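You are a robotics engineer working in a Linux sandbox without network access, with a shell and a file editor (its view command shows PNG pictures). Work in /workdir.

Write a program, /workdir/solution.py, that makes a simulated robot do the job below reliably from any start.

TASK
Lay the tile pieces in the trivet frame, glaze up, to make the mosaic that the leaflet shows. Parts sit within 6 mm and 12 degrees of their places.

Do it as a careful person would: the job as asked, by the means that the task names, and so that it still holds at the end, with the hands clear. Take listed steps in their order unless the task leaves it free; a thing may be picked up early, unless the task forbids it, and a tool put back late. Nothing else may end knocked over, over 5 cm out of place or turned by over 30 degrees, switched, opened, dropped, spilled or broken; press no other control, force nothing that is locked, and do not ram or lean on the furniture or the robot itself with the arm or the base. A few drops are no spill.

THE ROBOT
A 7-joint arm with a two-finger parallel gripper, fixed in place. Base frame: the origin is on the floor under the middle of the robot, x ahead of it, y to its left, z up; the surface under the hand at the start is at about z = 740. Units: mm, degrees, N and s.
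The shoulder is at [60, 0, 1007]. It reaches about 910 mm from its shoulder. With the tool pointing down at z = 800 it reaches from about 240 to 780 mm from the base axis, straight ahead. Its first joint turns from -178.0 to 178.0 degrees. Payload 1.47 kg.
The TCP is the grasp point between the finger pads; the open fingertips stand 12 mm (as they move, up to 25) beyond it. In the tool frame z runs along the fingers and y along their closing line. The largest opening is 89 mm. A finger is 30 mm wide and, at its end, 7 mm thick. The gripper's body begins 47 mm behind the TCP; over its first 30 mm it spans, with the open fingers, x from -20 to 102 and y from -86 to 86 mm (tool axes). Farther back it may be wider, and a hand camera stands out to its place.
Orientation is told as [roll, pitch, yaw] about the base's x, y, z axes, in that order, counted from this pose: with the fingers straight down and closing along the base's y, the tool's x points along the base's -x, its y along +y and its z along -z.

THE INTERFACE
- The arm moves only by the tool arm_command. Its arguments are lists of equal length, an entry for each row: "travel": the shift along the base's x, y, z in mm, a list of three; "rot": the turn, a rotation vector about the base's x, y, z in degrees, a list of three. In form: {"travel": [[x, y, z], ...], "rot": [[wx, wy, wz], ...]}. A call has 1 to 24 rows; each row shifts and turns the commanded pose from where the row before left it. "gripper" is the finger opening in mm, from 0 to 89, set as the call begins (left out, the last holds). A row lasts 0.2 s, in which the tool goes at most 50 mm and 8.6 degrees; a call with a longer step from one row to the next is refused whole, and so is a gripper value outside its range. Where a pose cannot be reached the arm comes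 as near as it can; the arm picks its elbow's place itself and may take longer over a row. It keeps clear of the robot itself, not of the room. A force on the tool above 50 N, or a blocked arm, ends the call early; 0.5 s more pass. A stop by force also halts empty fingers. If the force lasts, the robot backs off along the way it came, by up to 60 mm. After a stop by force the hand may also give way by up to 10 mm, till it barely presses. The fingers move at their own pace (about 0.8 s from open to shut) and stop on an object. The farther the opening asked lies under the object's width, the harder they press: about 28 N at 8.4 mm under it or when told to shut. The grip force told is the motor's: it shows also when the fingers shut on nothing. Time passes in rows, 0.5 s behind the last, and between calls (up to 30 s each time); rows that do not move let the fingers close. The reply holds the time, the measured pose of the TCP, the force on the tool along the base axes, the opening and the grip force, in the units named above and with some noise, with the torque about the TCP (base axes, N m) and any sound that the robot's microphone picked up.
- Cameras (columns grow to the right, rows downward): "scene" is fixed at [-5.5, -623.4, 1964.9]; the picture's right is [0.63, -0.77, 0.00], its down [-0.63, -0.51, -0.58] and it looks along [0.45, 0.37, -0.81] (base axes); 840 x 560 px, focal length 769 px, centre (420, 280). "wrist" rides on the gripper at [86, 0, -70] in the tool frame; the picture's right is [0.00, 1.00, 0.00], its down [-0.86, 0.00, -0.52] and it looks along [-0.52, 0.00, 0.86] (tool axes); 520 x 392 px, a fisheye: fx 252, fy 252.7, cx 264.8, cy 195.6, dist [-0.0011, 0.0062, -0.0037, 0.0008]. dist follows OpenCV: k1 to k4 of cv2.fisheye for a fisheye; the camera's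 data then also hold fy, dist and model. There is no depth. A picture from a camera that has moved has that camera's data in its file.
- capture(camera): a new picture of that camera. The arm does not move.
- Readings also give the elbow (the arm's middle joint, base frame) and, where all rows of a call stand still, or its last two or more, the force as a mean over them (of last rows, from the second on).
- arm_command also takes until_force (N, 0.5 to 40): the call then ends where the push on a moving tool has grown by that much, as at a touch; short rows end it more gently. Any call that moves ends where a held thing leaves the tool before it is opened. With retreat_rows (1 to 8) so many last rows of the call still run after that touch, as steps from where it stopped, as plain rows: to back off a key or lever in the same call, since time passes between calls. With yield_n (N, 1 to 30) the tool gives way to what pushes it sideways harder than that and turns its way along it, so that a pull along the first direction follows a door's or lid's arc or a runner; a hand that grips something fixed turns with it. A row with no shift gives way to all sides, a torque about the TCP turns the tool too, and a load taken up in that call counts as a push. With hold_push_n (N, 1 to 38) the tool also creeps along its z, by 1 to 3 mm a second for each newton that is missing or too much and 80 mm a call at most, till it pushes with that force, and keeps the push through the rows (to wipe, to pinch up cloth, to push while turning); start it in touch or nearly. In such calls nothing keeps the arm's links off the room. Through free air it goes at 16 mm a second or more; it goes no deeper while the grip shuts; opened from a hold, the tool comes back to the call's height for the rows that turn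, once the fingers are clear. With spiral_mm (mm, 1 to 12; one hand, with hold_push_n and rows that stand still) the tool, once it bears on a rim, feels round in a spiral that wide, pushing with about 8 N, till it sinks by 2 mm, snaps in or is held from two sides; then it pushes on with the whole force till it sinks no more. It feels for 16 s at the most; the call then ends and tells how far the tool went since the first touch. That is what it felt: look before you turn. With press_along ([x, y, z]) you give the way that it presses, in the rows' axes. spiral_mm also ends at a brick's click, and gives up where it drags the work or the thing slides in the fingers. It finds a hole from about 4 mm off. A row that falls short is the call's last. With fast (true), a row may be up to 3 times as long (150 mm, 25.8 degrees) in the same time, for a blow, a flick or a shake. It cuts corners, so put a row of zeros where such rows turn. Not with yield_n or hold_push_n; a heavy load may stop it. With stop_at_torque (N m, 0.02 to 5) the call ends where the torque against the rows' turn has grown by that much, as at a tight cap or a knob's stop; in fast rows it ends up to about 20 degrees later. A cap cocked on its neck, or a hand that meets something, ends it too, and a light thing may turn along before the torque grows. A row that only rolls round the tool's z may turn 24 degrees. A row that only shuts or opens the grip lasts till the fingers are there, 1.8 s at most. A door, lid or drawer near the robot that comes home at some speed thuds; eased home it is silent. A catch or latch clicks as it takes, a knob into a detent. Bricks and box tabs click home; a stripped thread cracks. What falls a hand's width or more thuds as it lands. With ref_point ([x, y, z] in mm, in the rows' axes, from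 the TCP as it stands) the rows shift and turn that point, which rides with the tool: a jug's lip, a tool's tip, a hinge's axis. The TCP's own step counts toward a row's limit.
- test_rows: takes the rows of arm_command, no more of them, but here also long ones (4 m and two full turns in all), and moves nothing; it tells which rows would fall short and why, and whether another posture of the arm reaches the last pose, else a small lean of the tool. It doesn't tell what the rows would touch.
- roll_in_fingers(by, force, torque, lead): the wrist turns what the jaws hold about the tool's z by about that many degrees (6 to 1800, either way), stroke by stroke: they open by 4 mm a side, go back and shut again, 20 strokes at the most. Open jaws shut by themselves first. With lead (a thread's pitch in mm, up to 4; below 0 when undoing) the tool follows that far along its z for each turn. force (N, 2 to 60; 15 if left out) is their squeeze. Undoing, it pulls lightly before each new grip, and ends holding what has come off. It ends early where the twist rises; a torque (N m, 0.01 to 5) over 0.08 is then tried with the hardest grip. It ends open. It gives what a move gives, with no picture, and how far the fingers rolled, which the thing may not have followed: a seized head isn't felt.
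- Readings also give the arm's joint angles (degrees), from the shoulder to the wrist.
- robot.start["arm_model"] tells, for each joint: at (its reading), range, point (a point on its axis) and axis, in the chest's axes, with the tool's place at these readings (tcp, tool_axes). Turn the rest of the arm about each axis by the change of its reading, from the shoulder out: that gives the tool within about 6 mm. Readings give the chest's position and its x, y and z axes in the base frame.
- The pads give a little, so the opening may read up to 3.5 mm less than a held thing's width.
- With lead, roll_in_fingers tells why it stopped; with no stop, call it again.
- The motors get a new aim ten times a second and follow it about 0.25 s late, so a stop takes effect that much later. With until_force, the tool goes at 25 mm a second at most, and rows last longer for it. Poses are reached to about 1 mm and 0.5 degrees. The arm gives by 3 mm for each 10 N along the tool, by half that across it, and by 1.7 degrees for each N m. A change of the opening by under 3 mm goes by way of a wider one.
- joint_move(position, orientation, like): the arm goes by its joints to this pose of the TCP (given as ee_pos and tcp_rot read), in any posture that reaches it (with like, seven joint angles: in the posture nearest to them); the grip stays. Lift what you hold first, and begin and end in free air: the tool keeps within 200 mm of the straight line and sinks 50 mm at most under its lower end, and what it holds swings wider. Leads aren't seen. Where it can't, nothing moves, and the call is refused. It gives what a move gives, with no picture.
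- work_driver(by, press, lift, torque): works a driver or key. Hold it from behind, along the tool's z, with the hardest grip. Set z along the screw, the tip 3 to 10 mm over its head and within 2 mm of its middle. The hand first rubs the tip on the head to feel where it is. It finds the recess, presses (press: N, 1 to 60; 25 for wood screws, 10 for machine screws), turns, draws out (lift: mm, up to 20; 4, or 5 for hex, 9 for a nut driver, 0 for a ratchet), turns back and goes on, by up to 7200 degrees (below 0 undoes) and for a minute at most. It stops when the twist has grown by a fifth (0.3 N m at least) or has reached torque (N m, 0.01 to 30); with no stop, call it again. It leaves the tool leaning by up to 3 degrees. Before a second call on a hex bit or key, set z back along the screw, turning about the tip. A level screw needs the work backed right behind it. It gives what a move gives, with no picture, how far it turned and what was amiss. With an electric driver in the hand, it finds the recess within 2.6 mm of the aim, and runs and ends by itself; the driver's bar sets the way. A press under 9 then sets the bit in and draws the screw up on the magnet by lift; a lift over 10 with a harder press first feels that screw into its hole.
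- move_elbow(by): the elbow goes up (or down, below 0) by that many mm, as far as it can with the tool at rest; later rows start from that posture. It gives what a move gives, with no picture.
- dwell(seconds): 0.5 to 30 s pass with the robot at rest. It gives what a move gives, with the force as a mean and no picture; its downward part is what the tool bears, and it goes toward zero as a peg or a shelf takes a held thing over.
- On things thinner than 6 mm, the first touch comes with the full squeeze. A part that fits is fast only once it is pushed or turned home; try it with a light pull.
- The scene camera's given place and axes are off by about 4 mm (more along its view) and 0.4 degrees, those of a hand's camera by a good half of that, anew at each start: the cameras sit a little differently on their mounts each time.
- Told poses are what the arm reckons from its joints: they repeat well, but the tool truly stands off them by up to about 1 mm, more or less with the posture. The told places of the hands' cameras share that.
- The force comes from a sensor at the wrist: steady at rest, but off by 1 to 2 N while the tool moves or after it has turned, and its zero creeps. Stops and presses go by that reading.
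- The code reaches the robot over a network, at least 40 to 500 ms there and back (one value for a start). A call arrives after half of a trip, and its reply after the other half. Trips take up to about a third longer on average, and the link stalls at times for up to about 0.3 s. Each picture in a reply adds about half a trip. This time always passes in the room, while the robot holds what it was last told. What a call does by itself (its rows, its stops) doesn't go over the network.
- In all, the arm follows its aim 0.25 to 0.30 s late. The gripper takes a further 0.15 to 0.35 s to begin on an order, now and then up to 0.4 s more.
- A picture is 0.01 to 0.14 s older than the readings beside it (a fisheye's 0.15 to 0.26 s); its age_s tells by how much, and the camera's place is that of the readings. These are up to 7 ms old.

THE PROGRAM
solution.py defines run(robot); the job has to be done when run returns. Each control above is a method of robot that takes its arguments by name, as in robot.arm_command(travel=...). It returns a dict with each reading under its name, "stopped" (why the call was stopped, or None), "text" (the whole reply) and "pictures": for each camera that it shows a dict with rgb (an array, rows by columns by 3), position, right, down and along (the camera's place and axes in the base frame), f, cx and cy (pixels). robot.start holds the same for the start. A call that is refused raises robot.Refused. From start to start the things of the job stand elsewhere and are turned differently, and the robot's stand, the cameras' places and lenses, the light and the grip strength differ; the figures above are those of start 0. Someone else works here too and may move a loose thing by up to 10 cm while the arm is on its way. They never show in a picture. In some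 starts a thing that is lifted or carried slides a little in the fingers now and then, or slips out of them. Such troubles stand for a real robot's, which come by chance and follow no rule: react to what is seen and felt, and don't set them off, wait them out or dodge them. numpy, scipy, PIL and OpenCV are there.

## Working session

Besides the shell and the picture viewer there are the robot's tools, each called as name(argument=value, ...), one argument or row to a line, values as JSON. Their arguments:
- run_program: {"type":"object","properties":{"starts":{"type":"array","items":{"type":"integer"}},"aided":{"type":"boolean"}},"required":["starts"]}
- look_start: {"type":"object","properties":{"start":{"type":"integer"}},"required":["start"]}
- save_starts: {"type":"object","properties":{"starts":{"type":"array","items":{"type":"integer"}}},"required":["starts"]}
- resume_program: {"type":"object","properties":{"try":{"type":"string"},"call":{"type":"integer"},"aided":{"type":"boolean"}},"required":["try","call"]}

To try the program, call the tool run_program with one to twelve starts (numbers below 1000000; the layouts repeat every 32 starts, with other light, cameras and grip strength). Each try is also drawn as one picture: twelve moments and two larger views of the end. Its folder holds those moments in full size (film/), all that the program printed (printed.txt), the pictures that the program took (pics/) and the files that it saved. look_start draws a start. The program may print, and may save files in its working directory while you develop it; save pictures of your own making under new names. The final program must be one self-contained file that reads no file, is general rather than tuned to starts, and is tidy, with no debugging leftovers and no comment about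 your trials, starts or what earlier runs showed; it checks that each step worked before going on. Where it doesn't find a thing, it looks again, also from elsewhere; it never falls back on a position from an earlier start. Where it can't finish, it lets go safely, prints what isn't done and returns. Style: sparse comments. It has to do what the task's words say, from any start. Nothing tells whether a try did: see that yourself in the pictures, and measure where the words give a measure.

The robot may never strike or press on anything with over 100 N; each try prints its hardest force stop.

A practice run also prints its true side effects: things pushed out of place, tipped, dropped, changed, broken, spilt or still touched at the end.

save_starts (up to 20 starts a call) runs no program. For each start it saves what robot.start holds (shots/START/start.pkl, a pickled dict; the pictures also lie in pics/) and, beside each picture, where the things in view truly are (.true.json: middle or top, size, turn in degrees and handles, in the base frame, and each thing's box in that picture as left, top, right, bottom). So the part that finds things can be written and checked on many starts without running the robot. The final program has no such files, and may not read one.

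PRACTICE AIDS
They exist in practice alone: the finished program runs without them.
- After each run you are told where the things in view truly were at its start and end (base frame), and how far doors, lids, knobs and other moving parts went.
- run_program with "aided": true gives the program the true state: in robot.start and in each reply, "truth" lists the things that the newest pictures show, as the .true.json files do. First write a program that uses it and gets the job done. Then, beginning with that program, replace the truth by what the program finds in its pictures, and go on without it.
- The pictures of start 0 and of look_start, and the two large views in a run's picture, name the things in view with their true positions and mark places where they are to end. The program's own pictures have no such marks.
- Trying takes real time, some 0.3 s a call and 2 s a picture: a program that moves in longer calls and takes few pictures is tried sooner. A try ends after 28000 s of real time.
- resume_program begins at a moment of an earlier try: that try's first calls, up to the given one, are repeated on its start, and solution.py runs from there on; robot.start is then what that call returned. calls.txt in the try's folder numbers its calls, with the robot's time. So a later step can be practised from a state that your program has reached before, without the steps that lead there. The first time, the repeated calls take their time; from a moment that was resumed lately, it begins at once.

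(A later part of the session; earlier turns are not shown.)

```bash
cd /workdir && cat dev/p3_view.py dev/p4_fit.py dev/p5_find.py
```

```text
# ---------------------------------------------------------------- pictures

def camera_pose(picture):
    u, _, v = np.linalg.svd(np.array([picture[k] for k in ("right", "down", "along")], float).T)
    return rigid(u @ v, picture["position"])


class View:
    """A picture of the hand camera; mount is the correction of the camera's told pose."""

    def __init__(self, picture, mount, camera_to_tool, opening):
        self.rgb = np.asarray(picture["rgb"], np.float32)
        self.told = camera_pose(picture)
        self.mount = mount
        self.white = table_colour(self)
        self.tool = self.told @ camera_to_tool
        self.focal = np.array([picture["f"], picture["fy"]], float)
        self.centre = np.array([picture["cx"], picture["cy"]], float)
        self.dist = np.r_[np.asarray(picture["dist"], float)[::-1], 1.0]
        self.hand = [Prism(self.tool, rectangle(-37, 37, -90, 90), -150, -46)]
        inner, tip = opening / 2, tip_depth(opening)
        for side in (-1, 1):
            for half, near, far, end in ((16, 1.2, 9, 1), (16, 1.2, 15, -14), (19, 0, 42, -42)):
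                y0, y1 = sorted((side * (inner + near), side * (inner + far)))
                self.hand.append(Prism(self.tool, rectangle(-half, half, y0, y1), -60, tip + end))

    @property
    def camera(self):
        return self.told @ self.mount

    def project(self, points, camera=None):
        q = apply(inv(self.camera if camera is None else camera), points)
        r = np.hypot(q[..., 0], q[..., 1]) + 1e-9
        angle = np.arctan2(r, q[..., 2])
        scale = angle * np.polyval(self.dist, angle ** 2) / r
        return self.centre + self.focal * q[..., :2] * scale[..., None]

    def on_plane(self, pixels, z):
        q = (pixels - self.centre) / self.focal
        bent = np.linalg.norm(q, axis=-1)
        angle = bent
        for _ in range(4):
            angle = bent / np.polyval(self.dist, angle ** 2)
        camera = self.camera
        rays = at_height(unit(q) * np.sin(angle)[..., None], np.cos(angle)) @ camera[:3, :3].T
        return camera[:3, 3] + rays * ((z - camera[2, 3]) / np.minimum(rays[..., 2:], -0.05))

    def sees(self, points, solids=(), border=5.0):
        pixels = self.project(points)
        size = np.array(self.rgb.shape[1::-1])
        seen = ((pixels > border) & (pixels < size - 1 - border)).all(-1)
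        seen &= np.linalg.norm(pixels - self.centre, axis=-1) < 272.0 - border
        eye = self.camera[:3, 3]
        for solid in [*self.hand, *solids]:
            seen[seen] = ~solid.hides(eye, points[seen])
        return seen

    def sample(self, pixels):
        grid = pixels.reshape(len(pixels), -1, 2).astype(np.float32)
        colours = cv2.remap(self.rgb, grid[..., 0], grid[..., 1], cv2.INTER_LINEAR)
        return colours.reshape(pixels.shape[:-1] + (3,))


# ---------------------------------------------------------------- fitting edges

class Edges:
    """Short stretches of a body's level edges, in its own axes."""

    def __init__(self, outline, z, length, skip, inward=False):
        mid, half, out = [], [], []
        for a, b, normal in zip(outline, np.roll(outline, -1, 0), normals_of(outline)):
            along = unit(b - a)
            a, b = a + skip * along, b - skip * along
            count = max(1, round(np.linalg.norm(b - a) / length))
            for k in range(count):
                mid.append(a + (b - a) * (k + 0.5) / count)
                half.append((b - a) / count / 2)
                out.append(-normal if inward else normal)
        self.mid, self.half, self.out = at_height(mid, z), at_height(half, 0), at_height(out, 0)

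    def facing(self, view, T):
        """Whether the camera looks onto the wall under each stretch."""
        return ((apply(inv(T), view.camera[:3, 3]) - self.mid) * self.out).sum(1) > 0

    def in_sight(self, view, T, solids, aside=0.0):
        return np.logical_and(*(view.sees(apply(T, self.mid + aside * self.out + end), solids)
                                for end in (self.half, -self.half)))

    def across(self, view, T):
        """Each stretch in the picture: its middle, its run and its outward normal."""
        middle, ahead, behind, outside = (view.project(apply(T, self.mid + step))
                                          for step in (0.0, self.half, -self.half, self.out))
        normals = unit(ahead - behind)[:, ::-1] * [1, -1]
        normals *= np.sign(((outside - middle) * normals).sum(1))[:, None]
        return middle, ahead - behind, normals


def fading(profile, offsets):
    """Where each colour profile has lost most of the tint that it begins with; inf if nowhere."""
    tint = profile - np.roll(profile, 1, -1)
    own = tint[:, :2].mean(1, keepdims=True)
    clear = np.abs(own) > np.maximum(18.0, 0.5 * np.abs(own).max(-1, keepdims=True))
    share = np.where(clear, tint / np.where(clear, own, 1.0), 1.0).min(-1) - 0.35
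    rows, k = np.arange(len(share)), (share < 0).argmax(1)
    back = share[rows, k] / np.minimum(share[rows, k] - share[rows, k - 1], -1e-6)
    return np.where(k > 2, offsets[k] - 0.5 * back, np.inf)


class Marks:
    """The steps in colour that a picture shows across the stretches, within reach pixels.

    The rule tells which step counts: the "outermost", the "innermost", or the innermost that
    gets "brighter" or "darker" outward.
    """

    def __init__(self, view, T, edges, use, reach, rule, shade=1.0):
        self.view, self.points = view, edges.mid[use]
        self.centres, along, self.normals = (a[use] for a in edges.across(view, T))
        count = 2 * int(np.ceil(reach))
        self.offsets = np.arange(-count, count + 1) / 2.0
        self.peaks = np.zeros((len(self.points), len(self.offsets)))
        self.found = np.zeros(len(self.points), bool)
        self.shifts = np.zeros(len(self.points))
        if not len(self.points):
            return
        offsets = np.arange(-count - 3, count + 4) / 2.0
        grid = (self.centres[:, None, None] + self.normals[:, None, None] * offsets[:, None]
                + along[:, None, None] * np.linspace(-0.42, 0.42, 7)[:, None, None])
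        profile = view.sample(grid).mean(1)
        profile -= (1.0 - shade) * profile.mean(-1, keepdims=True)
        step = profile[:, 2:] - profile[:, :-2]
        size, brighter = np.linalg.norm(step, axis=-1), step.sum(-1) > 0
        if rule == "brighter":
            size *= brighter
        inner = size[:, 2:-2]
        self.peaks = inner * ((inner >= size[:, 1:-3]) & (inner > size[:, 3:-1]) & (inner > 3.0))
        clear = self.peaks > 0.45 * size.max(1, keepdims=True)
        if rule == "darker":
            darker = (clear | (self.peaks > 15.0)) & (step.min(-1) < -0.35 * size)[:, 2:-2]
            clear = np.where(darker.any(1, keepdims=True), darker, clear)
        self.found = clear.any(1)
        last = len(self.offsets) - 1 - clear[:, ::-1].argmax(1)
        pick = (last if rule == "outermost" else clear.argmax(1)) + 2
        rows, window = np.arange(len(pick)), pick[:, None] + np.arange(-2, 3)
        weight = (step[rows[:, None], window] * unit(step[rows, pick])[:, None]).sum(-1)
        weight = np.maximum(weight - 0.4 * weight[:, 2:3], 0.0) + 1e-9
        self.shifts = (weight * offsets[window + 1]).sum(1) / weight.sum(1)
        if rule == "darker":
            faded = fading(profile, offsets)
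            self.shifts = np.minimum(np.where(self.found, self.shifts, np.inf), faded)
            self.found = np.isfinite(self.shifts)

    def offsets_at(self, T, camera=None):
        seen = self.view.project(apply(T, self.points), camera)
        return ((seen - self.centres) * self.normals).sum(1)

    def errors(self, T, camera=None):
        return (self.offsets_at(T, camera) - self.shifts)[self.found]

    def votes(self, T, moves, blur):
        """How many stretches fall on a step after each move in x, y and yaw."""
        rates = [self.offsets_at(T @ flat_pose(x, y, 0.0, yaw)) for x, y, yaw in np.eye(3)]
        index = np.rint(2.0 * (moves @ np.array(rates) - self.offsets[0])).astype(int)
        nearness = np.maximum(1.0 - np.abs(self.offsets[:, None] - self.offsets) / blur, 0.0)
        support = ((1.0 - np.exp(-self.peaks / 12.0))[:, :, None] * nearness).max(1, initial=0.0)
        return support[np.arange(len(support)), np.clip(index, 0, len(self.offsets) - 1)].sum(1)


def solve(errors, sigma, scale, start=None):
    """Robust least squares about a prior of zero; a sigma of 0 holds that unknown still."""
    sigma = np.asarray(sigma, float)
    free = np.flatnonzero(sigma)
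    x = np.zeros(len(sigma)) if start is None else np.array(start, float)
    base = errors(x)
    slopes = np.stack([(errors(x + 0.01 * np.eye(len(x))[k]) - base) / 0.01 for k in free], 1)
    prior = np.diag(sigma[free] ** -2.0)
    step = np.zeros(len(free))
    for width in (4 * scale, 2 * scale, scale, scale, scale):
        weight = 1.0 / (1.0 + ((base + slopes @ step) / width) ** 2) ** 2
        normal = slopes.T @ (slopes * weight[:, None]) + prior
        step = -np.linalg.solve(normal, slopes.T @ (weight * base) + prior @ x[free])
    x[free] += step
    return x


def vote(marks_at, guess, mm, degrees, pixels_per_mm):
    """The pose within that shift and turn of the guess that the most edges speak for."""
    steps = np.linspace(-1.0, 1.0, 17)
    moves = np.stack(np.meshgrid(steps, steps, steps), -1).reshape(-1, 3)
    total = -0.7 * (moves ** 2).sum(1)
    moves = moves * [mm, mm, degrees]
    for marks in marks_at(guess, 2.0 + pixels_per_mm * (mm + 0.4 * degrees)):
        total = total + marks.votes(guess, moves, 1.6 + pixels_per_mm * mm / 12.0)
    x, y, yaw = moves[total.argmax()]
    return guess @ flat_pose(x, y, 0.0, yaw)


class Fit:
    """The pose near a guess at which a body's edges best lie on those in the pictures."""

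    def __init__(self, marks_at, guess, sigma, reaches, pivot=None):
        pivot = guess if pivot is None else pivot
        arm, x = inv(pivot) @ guess, np.zeros(6)
        for reach in reaches:
            marks = marks_at(pivot @ step_pose(x) @ arm, reach)

            def errors(d):
                return np.concatenate([m.errors(pivot @ step_pose(d) @ arm) for m in marks])

            x = solve(errors, sigma, max(0.9, reach / 4), x)
        self.pose = pivot @ step_pose(x) @ arm
        self.marks = marks  #DEV
        miss = np.abs(errors(x))
        self.tried = sum(len(m.points) for m in marks)
        self.hits = int((miss < 1.0).sum())
        self.score = self.hits / max(self.tried, 1)
        self.merit = np.maximum(1.0 - (miss / 1.2) ** 2, 0.0).sum() / (self.tried + 3)


def best_fit(fits):
    return max(fits, key=lambda fit: fit.merit)


FLAT = (30, 30, 0, 0, 0, 30)
CLAMPED = (3, 2, 0.7, 0.3, 2.5, 5)
FREE = (30, 30, 10, 15, 15, 30)
NEAR, WIDE = ((2.5, 4.0),), ((8.0, 14.0), (2.5, 4.0))


class Piece:
    """A tile piece; its own origin is the middle of its glazed face."""

    def __init__(self, size, colour, corners):
        corners = np.array(corners, float)
        m = cv2.moments(corners.astype(np.float32))
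        middle = np.array([m["m10"], m["m01"]]) / m["m00"]
        self.name, self.colour, self.area = f"{size} {colour} piece", colour, m["m00"]
        self.outline = corners - middle
        self.place = flat_pose(*middle, FLOOR + THICK, 0.0)
        self.top = Edges(self.outline, -BEVEL, 5.0, 1.5)
        self.bottom = Edges(self.outline, -THICK, 5.0, 1.5)
        self.pose = None
        self.seat = None

    def solid(self, T, grow=0.0):
        return Prism(T, self.outline, -THICK, 0.0, grow)

    def corners(self, T):
        return apply(T, at_height(self.outline, 0.0))

    def marks(self, view, T, reach, state, solids=()):
        """Marks on the edges that show best when the piece is "loose", "held" or "laid"."""
        top = self.top.in_sight(view, T, solids)
        if state == "laid":
            return [Marks(view, T, self.top, top, reach, "darker")]
        middle, _, normals = self.top.across(view, T)
        side = ((view.project(apply(T, self.bottom.mid)) - middle) * normals).sum(1)
        far, near = side < 0.7, side > (2.5 if state == "held" else 4.5)
        shade = 1.0 if self.colour == "white" else 0.3
        return [Marks(view, T, self.top, top & (far | near & (state == "loose")), reach,
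                      "outermost", shade),
                Marks(view, T, self.top, top & ~far & ~near, reach, "innermost", shade),
                Marks(view, T, self.bottom, self.bottom.in_sight(view, T, solids) & near, reach,
                      "outermost", 0.5)]

    def fit(self, views, guess, sigma=FLAT, spans=NEAR, state="loose", pivot=None):
        def marks_at(T, reach):
            return [m for view in views for m in self.marks(view, T, reach, state)]

        distance = min(np.linalg.norm(guess[:3, 3] - view.camera[:3, 3]) for view in views)
        for mm, degrees in spans:
            guess = vote(marks_at, guess, mm, degrees, views[0].focal[0] / distance)
        fit = Fit(marks_at, guess, sigma, (2, 2) if sigma == FLAT else (3, 3, 2, 2), pivot)
        fit.distance = distance
        fit.good = fit.score > 0.65 and fit.hits > 0.45 * len(self.top.mid)
        return fit

    def shows(self, view, T, solids=()):
        """The shares of the face that are in sight, and of those that have its colour."""
        ring = along_outline(self.outline, 8.0)
        points = apply(T, at_height(np.vstack([0.8 * ring, 0.45 * ring]), 0.0))
        seen = view.sees(points, solids)
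        if seen.sum() < 4:
            return 0.0, 0.0
        match = has_colour(view.sample(view.project(points[seen])) / view.white, self.colour, 0.12)
        return float(seen.mean()), float(match.mean())


def mismatch(piece, A, B):
    """How far, seen from above, the piece's corners lie apart at the two poses, at most."""
    return float(np.linalg.norm((piece.corners(A) - piece.corners(B))[:, :2], axis=1).max())


# ---------------------------------------------------------------- finding things

def hue_saturation(colours):
    hsv = cv2.cvtColor(colours.reshape(1, -1, 3).astype(np.float32), cv2.COLOR_RGB2HSV)
    return np.moveaxis(hsv.reshape(colours.shape), -1, 0)


def has_colour(colours, name, level):
    """Colours are relative to the table's; a higher level asks for a purer one."""
    hue, saturation, value = hue_saturation(colours)
    if name == "white":
        return (saturation < 0.2) & (value > 1.08 + level)
    low, high = HUES[name]
    purity = level * (1.0 if low > 60 else 1.9)
    return ((hue - low) % 360 < high - low) & (saturation > purity) & (value > 0.45)


def table_colour(view):
    pixels = view.rgb[10:230:4, 70:450:4].reshape(-1, 3)
    _, saturation, value = hue_saturation(pixels)
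    grey = pixels[(saturation < 0.25) & (value > 70)]
    if len(grey) < 100:
        return np.full(3, 130.0, np.float32)
    return np.median(grey[grey.sum(1) <= np.percentile(grey.sum(1), 70)], axis=0)


def match_outline(piece, ring):
    """The piece's likeliest positions and turns on a blob's rim, with the mean misfit of each."""
    m = cv2.moments(ring.astype(np.float32))
    middle = np.array([m["m10"], m["m01"]]) / m["m00"]
    sides = normals_of(piece.outline)
    limits = (sides * piece.outline).sum(1)
    yaws = np.arange(0.0, 360.0, 4.0)
    turned = direction(bearing(sides)[None] + yaws[:, None])
    misfit = np.abs((turned @ (ring - middle).T - limits[:, None]).max(1)).mean(1)
    dips = np.flatnonzero((misfit <= np.roll(misfit, 1)) & (misfit < np.roll(misfit, -1)))
    return [(misfit[k], middle, yaws[k]) for k in dips[np.argsort(misfit[dips])][:2]]


def blobs(view, colour, z):
    """Rims of the patches of one colour, on the plane at height z."""
    colours = cv2.GaussianBlur(view.rgb, (0, 0), 0.7) / view.white
    for level in (0.3, 0.18, 0.42) if colour != "white" else (0.3, 0.18, 0.45, 0.6):
        mask = has_colour(colours, colour, level).astype(np.uint8)
        mask = cv2.morphologyEx(mask, cv2.MORPH_OPEN, np.ones((3, 3), np.uint8))
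        for contour in cv2.findContours(mask, cv2.RETR_EXTERNAL, cv2.CHAIN_APPROX_NONE)[0]:
            if len(contour) >= 30:
                ring = view.on_plane(contour[::len(contour) // 60 + 1, 0].astype(float), z)[:, :2]
                yield ring, abs(cv2.contourArea(ring.astype(np.float32)))


def likely_poses(view, piece, z, slack):
    """Poses at which a patch of the piece's colour has about its shape, with their misfits."""
    eye = view.camera[:3, 3]
    found = []
    for ring, area in blobs(view, piece.colour, z):
        if abs(area / piece.area - 1.0) > 0.16 * slack:
            continue
        if np.linalg.norm(ring.mean(0) - eye[:2]) > 1.8 * (eye[2] - z):
            continue
        for misfit, middle, yaw in match_outline(piece, ring):
            pose = flat_pose(*middle, z, yaw)
            if misfit < slack and all(mismatch(piece, pose, T) > 3.0 for _, T in found):
                found.append((misfit, pose))
    return found


def sightings(view, piece, z):
    """Fits of the piece to whatever has its colour and shape and lies flat at that height."""
    fits = [piece.fit([view], pose) for _, pose in likely_poses(view, piece, z, 2.2)]
    return [f for f in fits if f.good and f.score > 0.72 and piece.shows(view, f.pose)[1] > 0.6]


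def triangulate(piece, views, guess, eye, table, state_at):
    """The best fit in two pictures along the line of sight from eye, flat or sloping."""
    def along_sight(z):
        xyz = eye + (guess[:3, 3] - eye) * (eye[2] - z) / (eye[2] - guess[2, 3])
        return flat_pose(*xyz, yaw_of(guess))

    def best_of(starts):
        return best_fit(piece.fit(views, T, FREE, WIDE, state_at(T)) for T in starts)

    best = best_of(along_sight(table + height) for height in range(10, 35, 4))
    if best.score < 0.85:
        leans = [step_pose(np.r_[0, 0, 0, slope * direction(angle), 0])
                 for slope in (11, 22) for angle in range(0, 360, 60)]
        best = best_of([best.pose] + [along_sight(best.pose[2, 3]) @ lean for lean in leans])
    return best


class Frame:
    """The trivet frame; its own origin is on the table under its middle."""

    def __init__(self):
        self.outer = rectangle(-FRAME_OUT[0], FRAME_OUT[0], -FRAME_OUT[1], FRAME_OUT[1])
        self.inner = rectangle(-FRAME_IN[0], FRAME_IN[0], -FRAME_IN[1], FRAME_IN[1])
        # The bars are rounded, so their edges show a little off the corners.
        outward = np.sign(self.inner)
        self.lip = Edges(self.inner + 0.35 * outward, RIM, 10.0, 6.0, inward=True)
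        self.foot = Edges(self.inner - 0.25 * outward, FLOOR, 10.0, 6.0, inward=True)
        self.brim = Edges(self.outer - 0.55 * outward, RIM, 10.0, 4.0)
        self.pose = None

    def solid(self, grow=0.0):
        return Prism(self.pose, self.outer, 0.0, RIM, grow)

    def walls(self):
        (a, b), (c, d) = FRAME_OUT, FRAME_IN
        bars = ((-a, a, d, b), (-a, a, -b, -d), (c, a, -b, b), (-a, -c, -b, b))
        return [Prism(self.pose, rectangle(*bar), 0.0, RIM) for bar in bars]

    def marks(self, view, T, reach, solids=()):
        eye = view.camera[:3, 3]
        marks = []
        for edges in [self.lip, self.foot] + [self.brim] * (reach <= 4):
            use = edges.facing(view, T) == (edges is self.foot)
            use &= np.linalg.norm(apply(T, edges.mid) - eye, axis=1) < 2.3 * (eye[2] - T[2, 3])
            use &= edges.in_sight(view, T, solids, -1.0) & edges.in_sight(view, T, solids, 3.5)
            marks.append(Marks(view, T, edges, use, reach, "brighter"))
        return marks


def top_view(views, z, solids=()):
    """What each picture shows on a level grid, relative to the table's colour; NaN if unseen."""
    points = at_height(CELLS, z)
    layers = []
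    for view in views:
        colours = view.sample(view.project(points)) / view.white
        offset = points - view.camera[:3, 3]
        seen = np.linalg.norm(offset[..., :2], axis=-1) < -1.7 * offset[..., 2]
        seen[seen] = view.sees(points[seen], solids)
        colours[~seen] = np.nan
        layers.append(colours)
    return np.array(layers)


def middle_layer(layers):
    """The median over the pictures that show a cell, the lower one of two."""
    count = np.isfinite(layers).sum(0, keepdims=True)
    return np.take_along_axis(np.sort(layers, axis=0), np.maximum(count - 1, 0) // 2, 0)[0]


def frame_guesses(views, table):
    """Distinct poses at which a dark rim lies between lighter sides, best first."""
    value = middle_layer(top_view(views, table + RIM).max(-1))
    dark = np.nan_to_num(np.clip((0.85 - value) / 0.3, 0, 1), nan=0.2).astype(np.float32)
    cells = np.arange(-46, 47) * GRID
    offsets = np.stack(np.meshgrid(cells, cells, indexing="ij"), -1)
    found = []
    for yaw in np.arange(-180.0, 0.0, 3.0):
        local = np.abs(offsets @ direction(np.array([yaw, yaw + 90])).T)
        gap = (local - (np.array(FRAME_OUT) + FRAME_IN) / 2).max(-1)
        rim, beside = np.abs(gap) < 4, (np.abs(gap) > 12) & (np.abs(gap) < 22)
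        response = cv2.filter2D(dark, -1, (rim / rim.sum() - beside / beside.sum()).astype("f4"))
        i, j = np.unravel_index(response.argmax(), response.shape)
        found.append((response[i, j], flat_pose(*CELLS[i, j], table, yaw)))
    guesses = []
    for score, T in sorted(found, key=lambda f: -f[0]):
        if score > 0.25 and all(apart(T, other)[0] > 30.0 for other in guesses):
            guesses.append(T)
    return guesses[:4]


def find_leaflet(views, frame, table):
    """The pose of the middle of the leaflet's foot, x pointing to its back; None if unseen."""
    paper = np.nan_to_num(middle_layer(top_view(views, table).min(-1))) > 1.25
    paper &= frame.solid().gap(at_height(CELLS, table)) > 3
    foot = paper & np.roll(paper, -1, 0) & ~np.roll(paper, 1, 0) & ~np.roll(paper, 3, 0)
    points = CELLS[foot & (CELLS[..., 0] > frame.pose[0, 3] - 60)] - [GRID / 2, 0]
    if len(points) < 10:
        return None
    lines = []
    for yaw in np.arange(-50.0, 50.0, 1.0):
        depth, side = (points @ direction(np.array([yaw, yaw + 90])).T).T
        votes = np.abs(depth[:, None] - depth) < 1.4 * GRID
        line = votes[votes.sum(1).argmax()]
        spans = line & (np.abs(side - side[line, None] - LEAFLET_WIDTH / 2)
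                        < LEAFLET_WIDTH / 2 + GRID)
        lines.append(points[spans[spans.sum(1).argmax()]])
    x, y = max(lines, key=len).T
    if len(x) < 0.55 * LEAFLET_WIDTH / GRID:
        return None
    slant, offset = np.polyfit(y, x, 1)
    middle = (y.min() + y.max()) / 2
    return flat_pose(offset + slant * middle, middle, table, -np.degrees(np.arctan(slant)))


def calibrate(views, frame, mount):
    """Finds how the camera sits on the hand from pictures of the frame, and how well each fits."""
    guess, x = frame.pose, np.zeros(12)
    sigma = (3, 3, 3, 0.4, 0.4, 0.4, 30, 30, 0, 0, 0, 30)
    for reach in (16, 10, 5, 3, 2, 2):
        marks = [m for v in views for m in frame.marks(v, frame.pose, reach)]

        def errors(d):
            T, seat = guess @ step_pose(d[6:]), step_pose(d[:6])
            return np.concatenate([m.errors(T, m.view.told @ seat) for m in marks])

        x = solve(errors, sigma, max(0.6, reach / 4), x)
        mount[:], frame.pose = step_pose(x[:6]), guess @ step_pose(x[6:])
    return [Fit(lambda T, reach: frame.marks(v, T, reach), frame.pose, (1, 1, 0, 0, 0, 0.3),
                (3, 2)).score for v in views]
```

```bash
cd /workdir && cat dev/p6_plan.py; sed -n 1,330p dev/p7_job.py
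```

```text
# ---------------------------------------------------------------- reach and clearance

def wrist_of(stances):
    fingers = tool_axes(stances[:, 3], stances[:, 4])[..., 2]
    top = stances[:, :3] - WRIST_BACK * fingers
    out = top - SHOULDER
    return top, top - WRIST_SIDE * unit(out - (out * fingers).sum(1, keepdims=True) * fingers)


def in_reach(stances, slack=0.0):
    """Whether the arm gets there with the elbow up and the wrist bent the usual way."""
    out = wrist_of(stances)[1] - SHOULDER
    span = np.linalg.norm(out, axis=1)
    fingers = tool_axes(stances[:, 3], stances[:, 4])[..., 2]
    corner = (FOREARM ** 2 + span ** 2 - UPPER_ARM ** 2) / (2 * FOREARM * span)
    bend = np.degrees(np.arcsin(out[:, 2] / span) - np.arccos(np.clip(corner, -1, 1))
                      - np.arctan2(fingers[:, 2], (fingers[:, :2] * unit(out[:, :2])).sum(1)))
    roll = azimuth(stances) - stances[:, 3]
    return ((span < STRETCH + slack) & (span > FOLD) & (bend > LEAST_BEND - slack)
            & (np.abs(roll) < ROLL_LIMIT + 2 * slack))


def unwound(stances):
    """The same stances, with the headings that the wrist's range calls for."""
    stances = np.array(stances, float)
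    stances[..., 3] = azimuth(stances) - wrap(azimuth(stances) - stances[..., 3])
    return stances


def on_tool(stances, points):
    axes = tool_axes(stances[:, 3], stances[:, 4])
    return stances[:, None, :3] + points @ np.swapaxes(axes, 1, 2)


def finger_points(openings, pattern):
    """Rows of x, distance outside the pad and height over the tip, as points on both fingers."""
    w = np.asarray(openings, float)[:, None]
    x, outside, back = np.array(pattern, float).T[:3]
    return np.concatenate([np.stack(np.broadcast_arrays(x, side * (w / 2 + outside),
                                                        tip_depth(w) - back), -1)
                           for side in (-1, 1)], 1)


TIPS = [(x, y, back) for x in np.linspace(-PAD, PAD, 7)
        for y, back in ((0, 0), (7, 0), (0, 12), (10, 12))]
FINGER_BALLS = np.array([(8, 4, 8, 8), (-8, 4, 8, 8), (7, 8, 26, 11), (-7, 8, 26, 11),
                         (0, 17, 45, 17), (0, 25, 61, 17)], float)
BODY_BALLS = np.array([(0, 45, -88, 25), (0, -45, -88, 25), (0, 20, -78, 34), (0, -20, -78, 34),
                       (0, 16, -118, 42), (0, -16, -118, 42), (-48, 0, -130, 25), (0, 0, -165, 48),
                       (0, 0, -205, 48), (92, 0, -80, 33), (62, 0, -118, 18)], float)


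class Room:
    """What the hand keeps clear of: the leaflet and the other things on the table."""

    def __init__(self, table):
        self.table = table
        self.leaflet = None
        self.others = np.zeros(CELLS.shape[:2], bool)
        self.bare = np.ones(CELLS.shape[:2], bool)
        self.tall = 190.0
        self.levels = []

    def chart(self, views, frame, known):
        foot = find_leaflet(views, frame, self.table)
        if foot is not None:
            up = LEAFLET_HEIGHT * direction(90.0 - LEAFLET_LEAN)
            section = np.array([(0, 0), (up[0] + 60, 0), (up[0] + 60, up[1]), up])
            upright = foot @ step_pose(np.array([0, 0, 0, 90.0, 0, 0]))
            self.leaflet = Prism(upright, section, -LEAFLET_WIDTH / 2, LEAFLET_WIDTH / 2)
            known = known + [Prism(upright, section, -LEAFLET_WIDTH / 2, LEAFLET_WIDTH / 2, 8.0)]
        layers = top_view(views, self.table, known)
        value = layers.max(-1)
        saturation = 1.0 - layers.min(-1) / np.maximum(value, 0.05)
        edge = np.nan_to_num(np.hypot(*np.gradient(value, axis=(1, 2)))) / value
        odd = np.maximum.reduce([saturation / 0.2, 0.55 / np.maximum(value, 0.05), edge / 0.1])
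        odd = middle_layer(odd)
        self.bare = np.nan_to_num(odd, nan=2.0) < 1.0
        self.others = np.nan_to_num(odd) > 1.0
        if foot is None:
            self.others |= (np.nan_to_num(middle_layer(value)) > 1.3) & (
                CELLS[..., 0] > frame.pose[0, 3])
        self.forget(known)

    def forget(self, solids):
        """Takes known things out of the map; what is left counts as tall unless it is small."""
        block = np.ones((3, 3), np.uint8)
        gap = np.min([solid.gap(at_height(CELLS, self.table)) for solid in solids], axis=0)
        mask = (self.others & (gap > 6.0)).astype(np.uint8)
        mask = np.where(gap > 20.0, mask, cv2.morphologyEx(mask, cv2.MORPH_OPEN, block))
        _, labels, stats, _ = cv2.connectedComponentsWithStats(
            cv2.morphologyEx(mask, cv2.MORPH_CLOSE, block))
        shadow = np.bincount(labels[gap > 24.0], minlength=len(stats)) == 0
        extent = stats[:, 2:4].max(1) * GRID * ((stats[:, 4] > 10) & ~shadow)
        extent[0] = 0
        self.others = extent[labels] > 0
        self.levels = [cv2.distanceTransform((extent[labels] <= size).astype(np.uint8),
                                             cv2.DIST_L2, 5) * GRID for size in (0, 75)]

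    def blocks(self, xy):
        return bool(self.others[np.linalg.norm(CELLS - xy, axis=-1) < 25.0].any())

    def clearance(self, stances, openings, load=np.zeros((0, 3))):
        """The least distance of the hand, its load and the wrist from them, for each stance."""
        count = len(stances)
        fixed = np.vstack([BODY_BALLS[:, :3], load])
        local = np.concatenate([finger_points(np.broadcast_to(openings, count), FINGER_BALLS),
                                np.broadcast_to(fixed, (count, *fixed.shape))], 1)
        top, wrist = wrist_of(stances)
        forearm = wrist + 90.0 * unit(SHOULDER + [0, 0, 100] - wrist)
        points = np.concatenate([on_tool(stances, local), np.stack([top, wrist, forearm], 1)], 1)
        radii = np.r_[FINGER_BALLS[:, 3], FINGER_BALLS[:, 3], BODY_BALLS[:, 3],
                      np.zeros(len(load)), 52, 58, 55]
        height = points[..., 2] - self.table
        gap = np.where(radii > 12, height, 200.0)
        if self.leaflet is not None:
            gap = np.minimum(gap, self.leaflet.gap(points))
        cell = np.rint((points[..., :2] - CELLS[0, 0]) / GRID).astype(int)
        cell = np.clip(cell, 0, np.array(CELLS.shape[:2]) - 1)
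        for distance, tall in zip(self.levels, (40.0, self.tall)):
            aside = np.minimum(distance[cell[..., 0], cell[..., 1]], 500.0)
            gap = np.minimum(gap, np.hypot(aside, np.maximum(height - tall, 0.0)))
        return (gap - radii).min(1)

    def route(self, start, goal, opening, height, load=np.zeros((0, 3))):
        """Stances that lead from start to goal, crossing the table no lower than height."""
        ends = self.clearance(np.array([start, goal]), opening, load).min()
        best = (-np.inf, None)
        for extra, radius in ((0, 900), (0, 620), (0, 520), (60, 520), (0, 430), (170, 480)):
            a, b = (raised(s, max(height + extra - s[2], 0.0)) for s in (start, goal))
            inner = []
            for s in (a, b):
                out = s[:2] - SHOULDER[:2]
                pulled = SHOULDER[:2] + unit(out) * min(np.linalg.norm(out), radius)
                inner.append(np.r_[pulled, max(s[2], height + extra), s[3:]])
            way = [raised(start, max(height - start[2], 0.0)), *inner,
                   raised(goal, max(height - goal[2], 0.0)), goal]
            way = [s for s, last in zip(way, [start] + way) if np.abs(s - last).max() > 0.5]
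            way = way or [goal]
            path = np.vstack([between(p, q, 15.0) for p, q in zip([start] + way, way)])
            worst = self.clearance(path, opening, load).min() - 100 * (~in_reach(path, 4.0)).any()
            if worst >= min(ends - 1.0, 15.0):
                return way
            best = max(best, (worst, way), key=lambda option: option[0])
        return best[1] if best[0] > min(ends - 1.0, 3.0) else None


def finger_room(stances, openings, solids):
    """The least distance of the fingertips from the solids, for each stance."""
    points = on_tool(stances, finger_points(np.broadcast_to(openings, len(stances)), TIPS))
    gap = np.full(len(stances), 50.0)
    for solid in solids:
        near = solid.gap(stances[:, :3]) < 110.0
        if near.any():
            gap[near] = np.minimum(gap[near], solid.gap(points[near]).min(1))
    return gap


def leaning_stances(point):
    return np.array([stance(point, roll, tilt) for tilt in range(8, 49, 8)
                     for roll in range(-150, 151, 15)])


def by_tips(stances, openings):
    """The stances that put the fingertips' lower edge where these put the TCP."""
    edge = at_height([[-PAD, 0.0]] * len(stances), tip_depth(openings))
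    return np.c_[2 * stances[:, :3] - on_tool(stances, edge[:, None])[:, 0], stances[:, 3:]]


# ---------------------------------------------------------------- grips

def pad_span(tilt, depth):
    """Middle and half length of the part of a leaning pad that lies well on a piece's side."""
    cos, sin = direction(max(abs(tilt), 0.01))
    ahead = min((depth - 3.2) * cos / sin, 2 * PAD * cos)
    behind = (depth - 3.2) * sin / cos
    return np.sign(tilt) * (-PAD * cos + (ahead - behind) / 2), (ahead + behind) / 2


def pinch(outline, heading, half):
    """The best way for two pads of that half length to close on the outline, or None.

    Returns its flaw, the pads' middle along and across the heading, the width between them and
    the width that they pass. A corner that faces a side lying flat on the other pad is flawless.
    """
    turned = outline @ direction(np.array([heading, heading + 90.0])).T
    sides = normals_of(turned)
    xs, middles = np.arange(-48.0, 48.5), np.arange(-26.0, 27.0)
    across = np.where(np.abs(sides[:, 1]) < 1e-6, 1e-6, sides[:, 1])
    y = ((sides * turned).sum(1) - xs[:, None] * sides[:, 0]) / across
    faces = np.where(across > 0, y, 99).min(1), -np.where(across < 0, y, -99).max(1)
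    offset = np.where(faces[0] + faces[1] > 0, np.abs(xs - middles[:, None]), 99.0)
    reach, passing, first, last, wedge = [], [], [], [], 0.0
    for face in faces:
        height = np.where(offset <= half, face, -99.0)
        touch = height > height.max(1, keepdims=True) - 0.1
        reach.append(height.max(1))
        passing.append(np.where(offset <= half + 5, face, -99.0).max(1))
        first.append(np.where(touch, xs, 99).min(1))
        last.append(np.where(touch, xs, -99).max(1))
        slope = np.degrees(np.arctan(np.abs(np.gradient(face))))[height.argmax(1)]
        wedge = np.maximum(wedge, slope * (np.abs(first[-1] - middles) > half - 2))
    width, centre = reach[0] + reach[1], (reach[0] - reach[1]) / 2
    nest = np.maximum(np.minimum(first[0] - first[1], last[1] - last[0]),
                      np.minimum(first[1] - first[0], last[0] - last[1]))
    skew = np.maximum(np.maximum(first[0] - last[1], first[1] - last[0]), 0.0)
    skew = np.degrees(np.arctan2(skew, np.abs(width)))
    flaw = np.where(nest >= 2, np.maximum(7.0 - nest, 0.0), 9.0 + (skew + wedge) / 3)
    flaw += 0.12 * np.abs(middles) + 99 * ((np.maximum(skew, wedge) > 28) | (width < 20))
    k = flaw.argmin()
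    passed = 2 * max(passing[0][k] - centre[k], passing[1][k] + centre[k])
    return (flaw[k], middles[k], centre[k], width[k], passed) if flaw[k] < 99 else None


Grip = namedtuple("Grip", "stance width opening fine grips index")


class Grips:
    """Ways to hold a piece, as stances in its own axes, for pairs of tilt and depth."""

    def __init__(self, piece, settings, any_way):
        headings = bearing(normals_of(piece.outline)) + 90.0
        headings = np.r_[headings, headings + 180.0, np.arange(0.0, 360.0, 10.0)[:36 * any_way]]
        rows = []
        for tilt, depth in settings:
            middle, half = pad_span(tilt, depth)
            cos, sin = direction(tilt)
            for heading in headings:
                found = pinch(piece.outline, heading, half)
                if found is None or found[4] > MAX_OPENING - 8:
                    continue
                flaw, along, across, width, passed = found
                tip = tip_depth(width - 2.0)
                xy = ((along - middle - tip * sin) * direction(heading)
                      + across * direction(heading + 90.0))
                z = tip * cos + PAD * abs(sin) - depth
                rows.append((*xy, z, heading, tilt, flaw, width, min(passed + 13, MAX_OPENING)))
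        rows = np.array(rows)
        self.local, (self.flaw, self.width, self.opening) = rows[:, :5], rows[:, 5:].T

    def at(self, T):
        """The stances for a piece lying at T; on a sloping one, by the lower finger."""
        world = self.local.copy()
        world[:, :3] = apply(T, at_height(self.local[:, :2], 0.0))
        world[:, 3] += yaw_of(T)
        sag = np.abs(direction(world[:, 3] + 90.0) @ T[:2, 2]) * self.width / 2
        world[:, 2] += self.local[:, 2] - sag
        return unwound(world)

    def blame(self, index):
        """Marks down a grip that failed, and those like it."""
        turn = np.abs(wrap(self.local[:, 3] - self.local[index, 3]))
        self.flaw = self.flaw + 5.0 * (turn < 15.0) + 3.0 * (np.arange(len(turn)) == index)


FINE = [(t, min(4.5 + abs(t) / 4.5, 7.8)) for t in (0, 5, 10, 15, 20, 25, 30, -5, -10, -15, -20)]
ROUGH = [(0, 3.8), (12, 6.0)] + [(t, 8.0 + abs(t) / 50.0)
                                 for t in (0, 12, 20, 28, 34, 40, 45, 50, -12, -22)]
HOVER, CARRY = 50.0, 30.0


def stance_cost(room, stances, openings, solids, lift):
    """What speaks against each stance, to be entered from straight above; inf rules it out."""
    cost = np.full(len(stances), np.inf)
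    ok = in_reach(stances) & in_reach(raised(stances, lift))
    if ok.any():
        s, w = stances[ok], np.broadcast_to(openings, len(stances))[ok]
        body = np.minimum(room.clearance(s, w), room.clearance(raised(s, lift), w))
        tips = finger_room(s, w, solids)
        roll = np.abs(azimuth(s) - s[:, 3])
        cost[ok] = np.where((body > 5.0) & (tips > 0.5),
                            0.3 * np.maximum(20.0 - body, 0) + 1.5 * np.maximum(4.0 - tips, 0)
                            + 0.15 * np.maximum(roll - 135.0, 0) + 0.004 * roll, np.inf)
    return cost


# ---------------------------------------------------------------- the job

SURVEY = [(490, 400, 6), (650, 300, 28), (680, 0, 28), (650, -330, 28), (490, -420, 6),
          (470, -130, 6), (470, 130, 6)]
SECOND_SURVEY = [(400, 280, 0), (570, 220, 14), (700, 150, 32), (700, -170, 32), (600, -470, 28),
                 (570, -230, 14), (400, -300, 0), (400, 0, 0)]
NO_LOAD = np.zeros((0, 3))
LEEWAY, TRIES = 4.2, 24
SLIDES = [(0, 0, 0), (2.5, 0, 0), (0, 0, 20), (0, 0, -20)] + [
    (0.25 * pitch, side * pitch, 0) for pitch in (4, 9, 15, 23) for side in (-1, 1)]


class Trouble(Exception):
    """A step did not work."""


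def unless(stopped):
    if stopped:
        raise Trouble(stopped)


class Scene:
    """Where the frame and the pieces are, and the moves that it takes to see them."""

    def __init__(self, robot):
        self.arm, self.frame, self.room = Arm(robot), Frame(), Room(TABLE)
        self.pieces = [Piece(*entry) for entry in MOSAIC]
< truncated lines 304-323 >
...e 40.0, rest=rest, **options))
        if rest and np.abs(self.arm.stance - goal).max() > 6.0:
            raise Trouble("the arm fell short")

    def view_of(self, point, distance, rolls=(), sides=(0.0,), unlike=None):
        """A picture of the point from that far, from well apart of the view unlike, if any."""
        rolls = rolls or (azimuth(self.arm.stance) - self.arm.stance[3],)
        inward = -at_height(direction(azimuth(point)), 0.0)
        options = [(25 * k + tilt + 0.3 * pull + 2 * back, side, distance + back,
                    *stance(point + pull * inward, roll, tilt))
                   for k, roll in enumerate((*rolls, 0, 45, -45, 90, -90))
                   for tilt in range(0, 50, 8) for pull in (0, 30, 60, 90)
                   for back in (0, 50) for side in sides]
        cost, side, away, stances = np.split(np.array(options), [1, 2, 3], axis=1)
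        aim = LENS + away * [-0.33, 0.0, 0.945] + side * [0, 1, 0]
        stances[:, :3] -= on_tool(stances, aim[:, None])[:, 0] - stances[:, :3]
        stances[:, 2] = np.maximum(stances[:, 2], self.table + 70.0)
        eyes = on_tool(stances, LENS[None])[:, 0]
        cost = cost[:, 0] + 0.05 * np.linalg.norm(eyes - self.frame.pose[:3, 3], axis=1)
        if unlike is not None:
            a, b = eyes - point, unlike.camera[:3, 3] - point
            parallax = np.linalg.norm(a[:, :2] / a[:, 2:] - b[:2] / b[2], axis=1)
            cost += 300.0 * np.maximum(0.6 - parallax, 0.0)
        cost[~in_reach(stances) | (self.room.clearance(stances, MAX_OPENING) < 14.0)] = np.inf
        if not np.isfinite(cost.min()):
            raise Trouble("there is no place to look from")
        self.travel(stances[cost.argmin()], MAX_OPENING)
        return self.arm.look()

    def two_views(self, point, distance, first=None):
        side = 0.36 * distance if first is None else 0.52 * distance
        first = first or self.view_of(point, distance, sides=(-side, side))
        return [first, self.view_of(point, distance, sides=(-side, side), unlike=first)]

    def survey(self, spots):
        self.arm.tidy_posture()
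        views = []
        for x, y, tilt in spots if self.arm.stance[1] > 0 else spots[-3::-1] + spots[:-3:-1]:
            goal = stance((x, y, self.table + 220.0), 0.0, tilt)
            way = self.room.route(self.arm.stance, goal, MAX_OPENING, goal[2])
            if way and not self.arm.go(*way, rest=2, gripper=MAX_OPENING):
                views.append(self.arm.look())
        return views

    def bare_spots(self, near, radius, but=None):
        """Points of the table with that much free room round them, the nearest first."""
        free = cv2.distanceTransform(self.room.bare.astype(np.uint8), cv2.DIST_L2, 5) * GRID
        spots = CELLS[::5, ::5][free[::5, ::5] > radius]
        spots = spots[np.abs(np.linalg.norm(spots - SHOULDER[:2], axis=1) - 515.0) < 145.0]
        for solid in [self.frame.solid()] + self.solids(but):
            spots = spots[solid.gap(at_height(spots, self.table + 5.0)) > radius]
        if len(spots):
            stances = np.array([stance((*xy, self.table + 25.0), 0.0, 0.0) for xy in spots])
            spots = spots[self.room.clearance(stances, 60.0) > 12.0]
        return spots[np.argsort(np.linalg.norm(spots - near, axis=1))]

    def feel_table(self):
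        for xy in self.bare_spots(self.frame.pose[:2, 3], 35.0)[:16:8]:
            start = stance((*xy, self.table + tip_depth(0.0) + 7.0), 0.0, 0.0)
            self.travel(raised(start, 45.0), 0.0, rest=0)
            touched = (not self.arm.go(start, mm=5.0, until_force=7.0)
                       and self.arm.rise(-13.0, mm=0.8, until_force=3.0))
            height = self.arm.pose[2, 3] - tip_depth(self.arm.opening)
            log('touch', height, self.arm.state['ft_force'])  #DEV
            self.arm.rise(50.0)
            if touched and abs(height - self.table) < 4.0:
                self.room.table = height
                return

    def frame_marks(self, view, T, reach, hidden=(), but=None):
        """Marks of the frame and the pieces in it, as those of one body at T."""
        laid = self.laid(but)
        marks = self.frame.marks(view, T, reach, [p.solid(T @ p.seat) for p in laid] + [*hidden])
        for piece in laid:
            marks += piece.marks(view, T @ piece.seat, reach, "laid", hidden)
            marks[-1].points = apply(piece.seat, marks[-1].points)
        return marks

    def move_frame(self, pose):
        self.frame.pose = pose
        for piece in self.laid():
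            piece.pose = pose @ piece.seat

    def find_frame(self, views):
        def fit_in(some, guess, mm, degrees):
            def marks_at(T, reach):
                return [m for view in some for m in self.frame_marks(view, T, reach)]

            return Fit(marks_at, vote(marks_at, guess, mm, degrees, 1.0), FLAT, (4, 3, 2))

        def support(pose):
            fits = [fit_in([view], pose, 4.0, 1.5) for view in views]
            return sum(fit.hits for fit in fits if fit.score > 0.6 and fit.hits > 20)

        guesses = frame_guesses(views, self.table)
        guesses += [T @ flat_pose(0, 0, 0, 180) for T in guesses if self.laid()]
        poses = [fit_in(views, T, 8.0, 5.0).pose for T in guesses]
        supports = [support(pose) for pose in poses]
        log('  find', supports, [T[:2, 3] for T in poses])  #DEV
        if max(supports, default=0) > 40:
            self.move_frame(poses[np.argmax(supports)])
        return max(supports, default=0) > 40

    def track_frame(self, view, hidden=(), but=None):
        def marks_at(T, reach):
            return self.frame_marks(view, T, reach, hidden, but)

        guess = levelled(self.frame.pose, self.table)
        fit = Fit(marks_at, vote(marks_at, guess, 2.5, 0.8, 2.0), (3, 3, 0.5, 0, 0, 1), (3, 2))
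        log('  frame', fit.score, fit.tried, (inv(self.frame.pose) @ fit.pose)[:2, 3], fit.pose[2, 3] - self.table, apart(self.frame.pose, fit.pose)[1])  #DEV
        if fit.score > 0.55:
            self.move_frame(fit.pose)
        return fit.score > 0.55

    def align(self, views, hidden=(), but=None):
        """Tracks the frame through the pictures and makes them agree on it."""
        found = [(view, self.frame.pose) for view in views if self.track_frame(view, hidden, but)]
        for view, pose in found:
            view.told = self.frame.pose @ inv(pose) @ view.told
        return bool(found)

    def refind_frame(self):
        if not (self.find_frame(self.two_views(self.frame.pose[:3, 3], 270.0))
                or self.find_frame(self.survey(SURVEY))):
            raise Trouble("the frame is not in sight")
        self.room.forget([self.frame.solid(5.0)])

    def get_bearings(self):
        self.arm.mount[:] = np.eye(4)
        views = self.survey(SURVEY)
        if not self.find_frame(views):
            views += self.survey(SECOND_SURVEY)
            if not self.find_frame(views):
                raise Trouble("the frame is not in sight")
        self.spot(views)
        self.room.chart(views, self.frame, [self.frame.solid(5.0)] + self.solids(grow=4.0))
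        self.feel_table()
        middle = self.frame.pose[:3, 3] + [0.0, 0.0, RIM]
        close = [self.view_of(middle, distance, rolls) for distance, rolls in (
            (160.0, (-110, -85, -60, -30)), (200.0, (0, 20, -20)), (160.0, (110, 85, 60, 30)))]
        self.frame.pose = levelled(self.frame.pose, self.table)
        score = min(calibrate(views + close, self.frame, self.arm.mount)[len(views):])
        log('calib', score, self.frame.pose[:3, 3], yaw_of(self.frame.pose))  #DEV
        if score < 0.5:
            raise Trouble("the frame could not be measured")
        self.unsure = set(self.pieces)
        self.spot(views + close)
        log('missing', [p.name for p in self.unsure])  #DEV

    def in_frame(self, pose, margin=0.0):
        return self.frame.solid(margin).gap(at_height(pose[:2, 3], self.table + 5.0)) < 0.0

    def state_at(self, pose):
        sunk = pose[2, 3] < self.table + FLOOR + 1.8 * THICK
        return "laid" if sunk and self.in_frame(pose) else "loose"

    def accept(self, piece, pose):
        """Notes a measured pose; the piece counts as laid if that is flat at its place."""
        seat = inv(self.frame.pose) @ pose
        flat = np.abs(piece.corners(seat)[:, 2] - FLOOR - THICK).max() < 1.0
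        piece.pose = pose
        piece.seat = seat if flat and mismatch(piece, seat, piece.place) < LEEWAY else None
        self.unsure.discard(piece)
        if self.room.blocks(pose[:2, 3]):
            self.room.forget([piece.solid(levelled(pose, self.table + THICK), 4.0)])

    def doubt(self, piece):
        piece.seat = None
        self.unsure.add(piece)

    def is_twin(self, piece, pose):
        return any(p.colour == piece.colour and p is not piece and p not in self.unsure
                   and apart(p.pose, pose)[0] < 20.0 for p in self.pieces)

    def spot(self, views):
        """Looks on the table, in the pictures, for the pieces whose whereabouts are not sure."""
        colours = {p.colour for p in self.unsure}
        found = [(fit.distance / 1500.0 - fit.merit, piece, fit.pose)
                 for piece in self.pieces if piece.colour in colours and piece.seat is None
                 for view in views for fit in sightings(view, piece, self.table + THICK)]
        for _, piece, pose in sorted(found, key=lambda entry: entry[0]):
            if piece in self.unsure and not (self.in_frame(pose, 5.0) or self.is_twin(piece, pose)):
                self.accept(piece, pose)

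    def review(self, view, but=None):
        """Notices loose pieces that no longer lie where they did."""
        eye = view.camera[:3, 3]
        for piece in self.pieces:
            if piece.seat is None and piece.pose is not None and piece is not but:
                offset = piece.pose[:3, 3] - eye
                if np.linalg.norm(offset[:2]) < -1.3 * offset[2]:
                    seen, match = piece.shows(view, piece.pose)
                    if seen > 0.7 and match < 0.6 and not piece.fit([view], piece.pose).good:
                        self.unsure.add(piece)
                        log('  doubt', piece.name, seen, match)  #DEV
        self.spot([view])

    def on_floor(self, piece, views, around):
        """The best fit of the piece near that pose, lying flat on the frame's floor."""
        guess = levelled(around, self.frame.pose[2, 3] + FLOOR + THICK)
        fit = piece.fit(views, guess, FLAT, NEAR, "laid")
        if fit.score < 0.9:
            fit = best_fit([fit, piece.fit(views, guess, FLAT, WIDE, "laid")])
        return fit

    def update_seats(self, view, but):
        for piece in self.laid(but):
            if piece.shows(view, piece.pose)[0] > 0.95:
                fit = self.on_floor(piece, [view], piece.pose)
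                if fit.score > 0.85 and mismatch(piece, fit.pose, piece.pose) > 1.0:
                    log('  update', piece.name, fit.score, (inv(piece.pose) @ fit.pose)[:2, 3], yaw_of(inv(piece.pose) @ fit.pose))  #DEV
                    self.accept(piece, fit.pose)

    def examine(self, piece, around, distance, first=None):
        """Looks from two sides for the piece near that pose, however it lies."""
        self.doubt(piece)
        views = self.two_views(around[:3, 3], distance, first)
        flat = None
        if self.in_frame(around, 10.0) and self.align(views, [piece.solid(around, 2.0)]):
            self.update_seats(views[1], piece)
            flat = self.on_floor(piece, views, around)
            seat = inv(self.frame.pose) @ flat.pose  #DEV
            log('  seat', piece.name, flat.score, 'drift', seat[:2, 3] - (inv(self.frame.pose) @ around)[:2, 3], wrap(yaw_of(flat.pose) - yaw_of(around)), 'off', mismatch(piece, seat, piece.place))  #DEV
            flat = flat if flat.good else None
        free = None if flat and flat.score > 0.85 else self.in_space(piece, views, around)
        if flat and not (free and free.merit > flat.merit + 0.25):
            self.accept(piece, flat.pose)
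        elif free:
            pose = free.pose
            for z in self.table + THICK + np.array([0.0, THICK, FLOOR, FLOOR + THICK]):
                if np.abs(piece.corners(pose)[:, 2] - z).max() < 2.4 and abs(pose[2, 3] - z) < 1.5:
                    pose = piece.fit(views, levelled(pose, z), FLAT, NEAR, self.state_at(pose)).pose
                    break
            self.accept(piece, pose)
        return piece not in self.unsure

    def in_space(self, piece, views, around):
        """The best fit of the piece in two pictures at any height and slope, or None."""
        guesses = [(2.0, around, views[0])] + [
            (misfit, pose, view) for view in views
            for misfit, pose in likely_poses(view, piece, self.table + 2 * THICK, 3.5)]
        guesses = sorted((g for g in guesses if not self.is_twin(piece, g[1])), key=lambda g: g[0])
        fits = []
        for _, pose, view in guesses[:6]:
            fit = triangulate(piece, views, pose, view.camera[:3, 3], self.table, self.state_at)
            coloured = max(piece.shows(v, fit.pose)[1] for v in views) > 0.5
            if fit.good and coloured and not self.is_twin(piece, fit.pose):
                fits.append(fit)
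                if fit.score > 0.88:
                    break
        log('  examine', len(guesses), [[b.score, *b.pose[:3, 3], slope_of(b.pose)] for b in fits])  #DEV
        return best_fit(fits) if fits else None

    def search(self, piece):
        if piece.pose is not None and self.examine(piece, piece.pose, 180.0):
            return
        for spots in (SURVEY, SECOND_SURVEY):
            views = self.survey(spots)
            self.spot(views)
            if piece not in self.unsure:
                return
            guesses = [guess for view in views
                       for guess in likely_poses(view, piece, self.table + 1.5 * THICK, 3.5)
                       if not self.is_twin(piece, guess[1]) and guess[1][0, 3] < 900.0]
            for _, pose in sorted(guesses, key=lambda guess: guess[0])[:2]:
                if self.examine(piece, pose, 160.0):
                    return
        raise Trouble("it is not in sight")

    def check(self):
        """Measures all laid pieces anew; those that may not sit right count as loose again."""
        self.arm.tidy_posture()
        views = self.two_views(self.frame.pose[:3, 3] + [0.0, 0.0, FLOOR + THICK], 190.0)
        if not self.align(views):
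            self.refind_frame()
        for piece in self.laid():
            fit = self.on_floor(piece, views, piece.pose)
            log('  check', piece.name, fit.score, mismatch(piece, fit.pose, piece.pose), 'off', mismatch(piece, inv(self.frame.pose) @ fit.pose, piece.place))  #DEV
            if fit.good and fit.score > 0.8:
                self.accept(piece, fit.pose)
            if fit.score <= 0.8 or piece.seat is None:
                self.doubt(piece)
```

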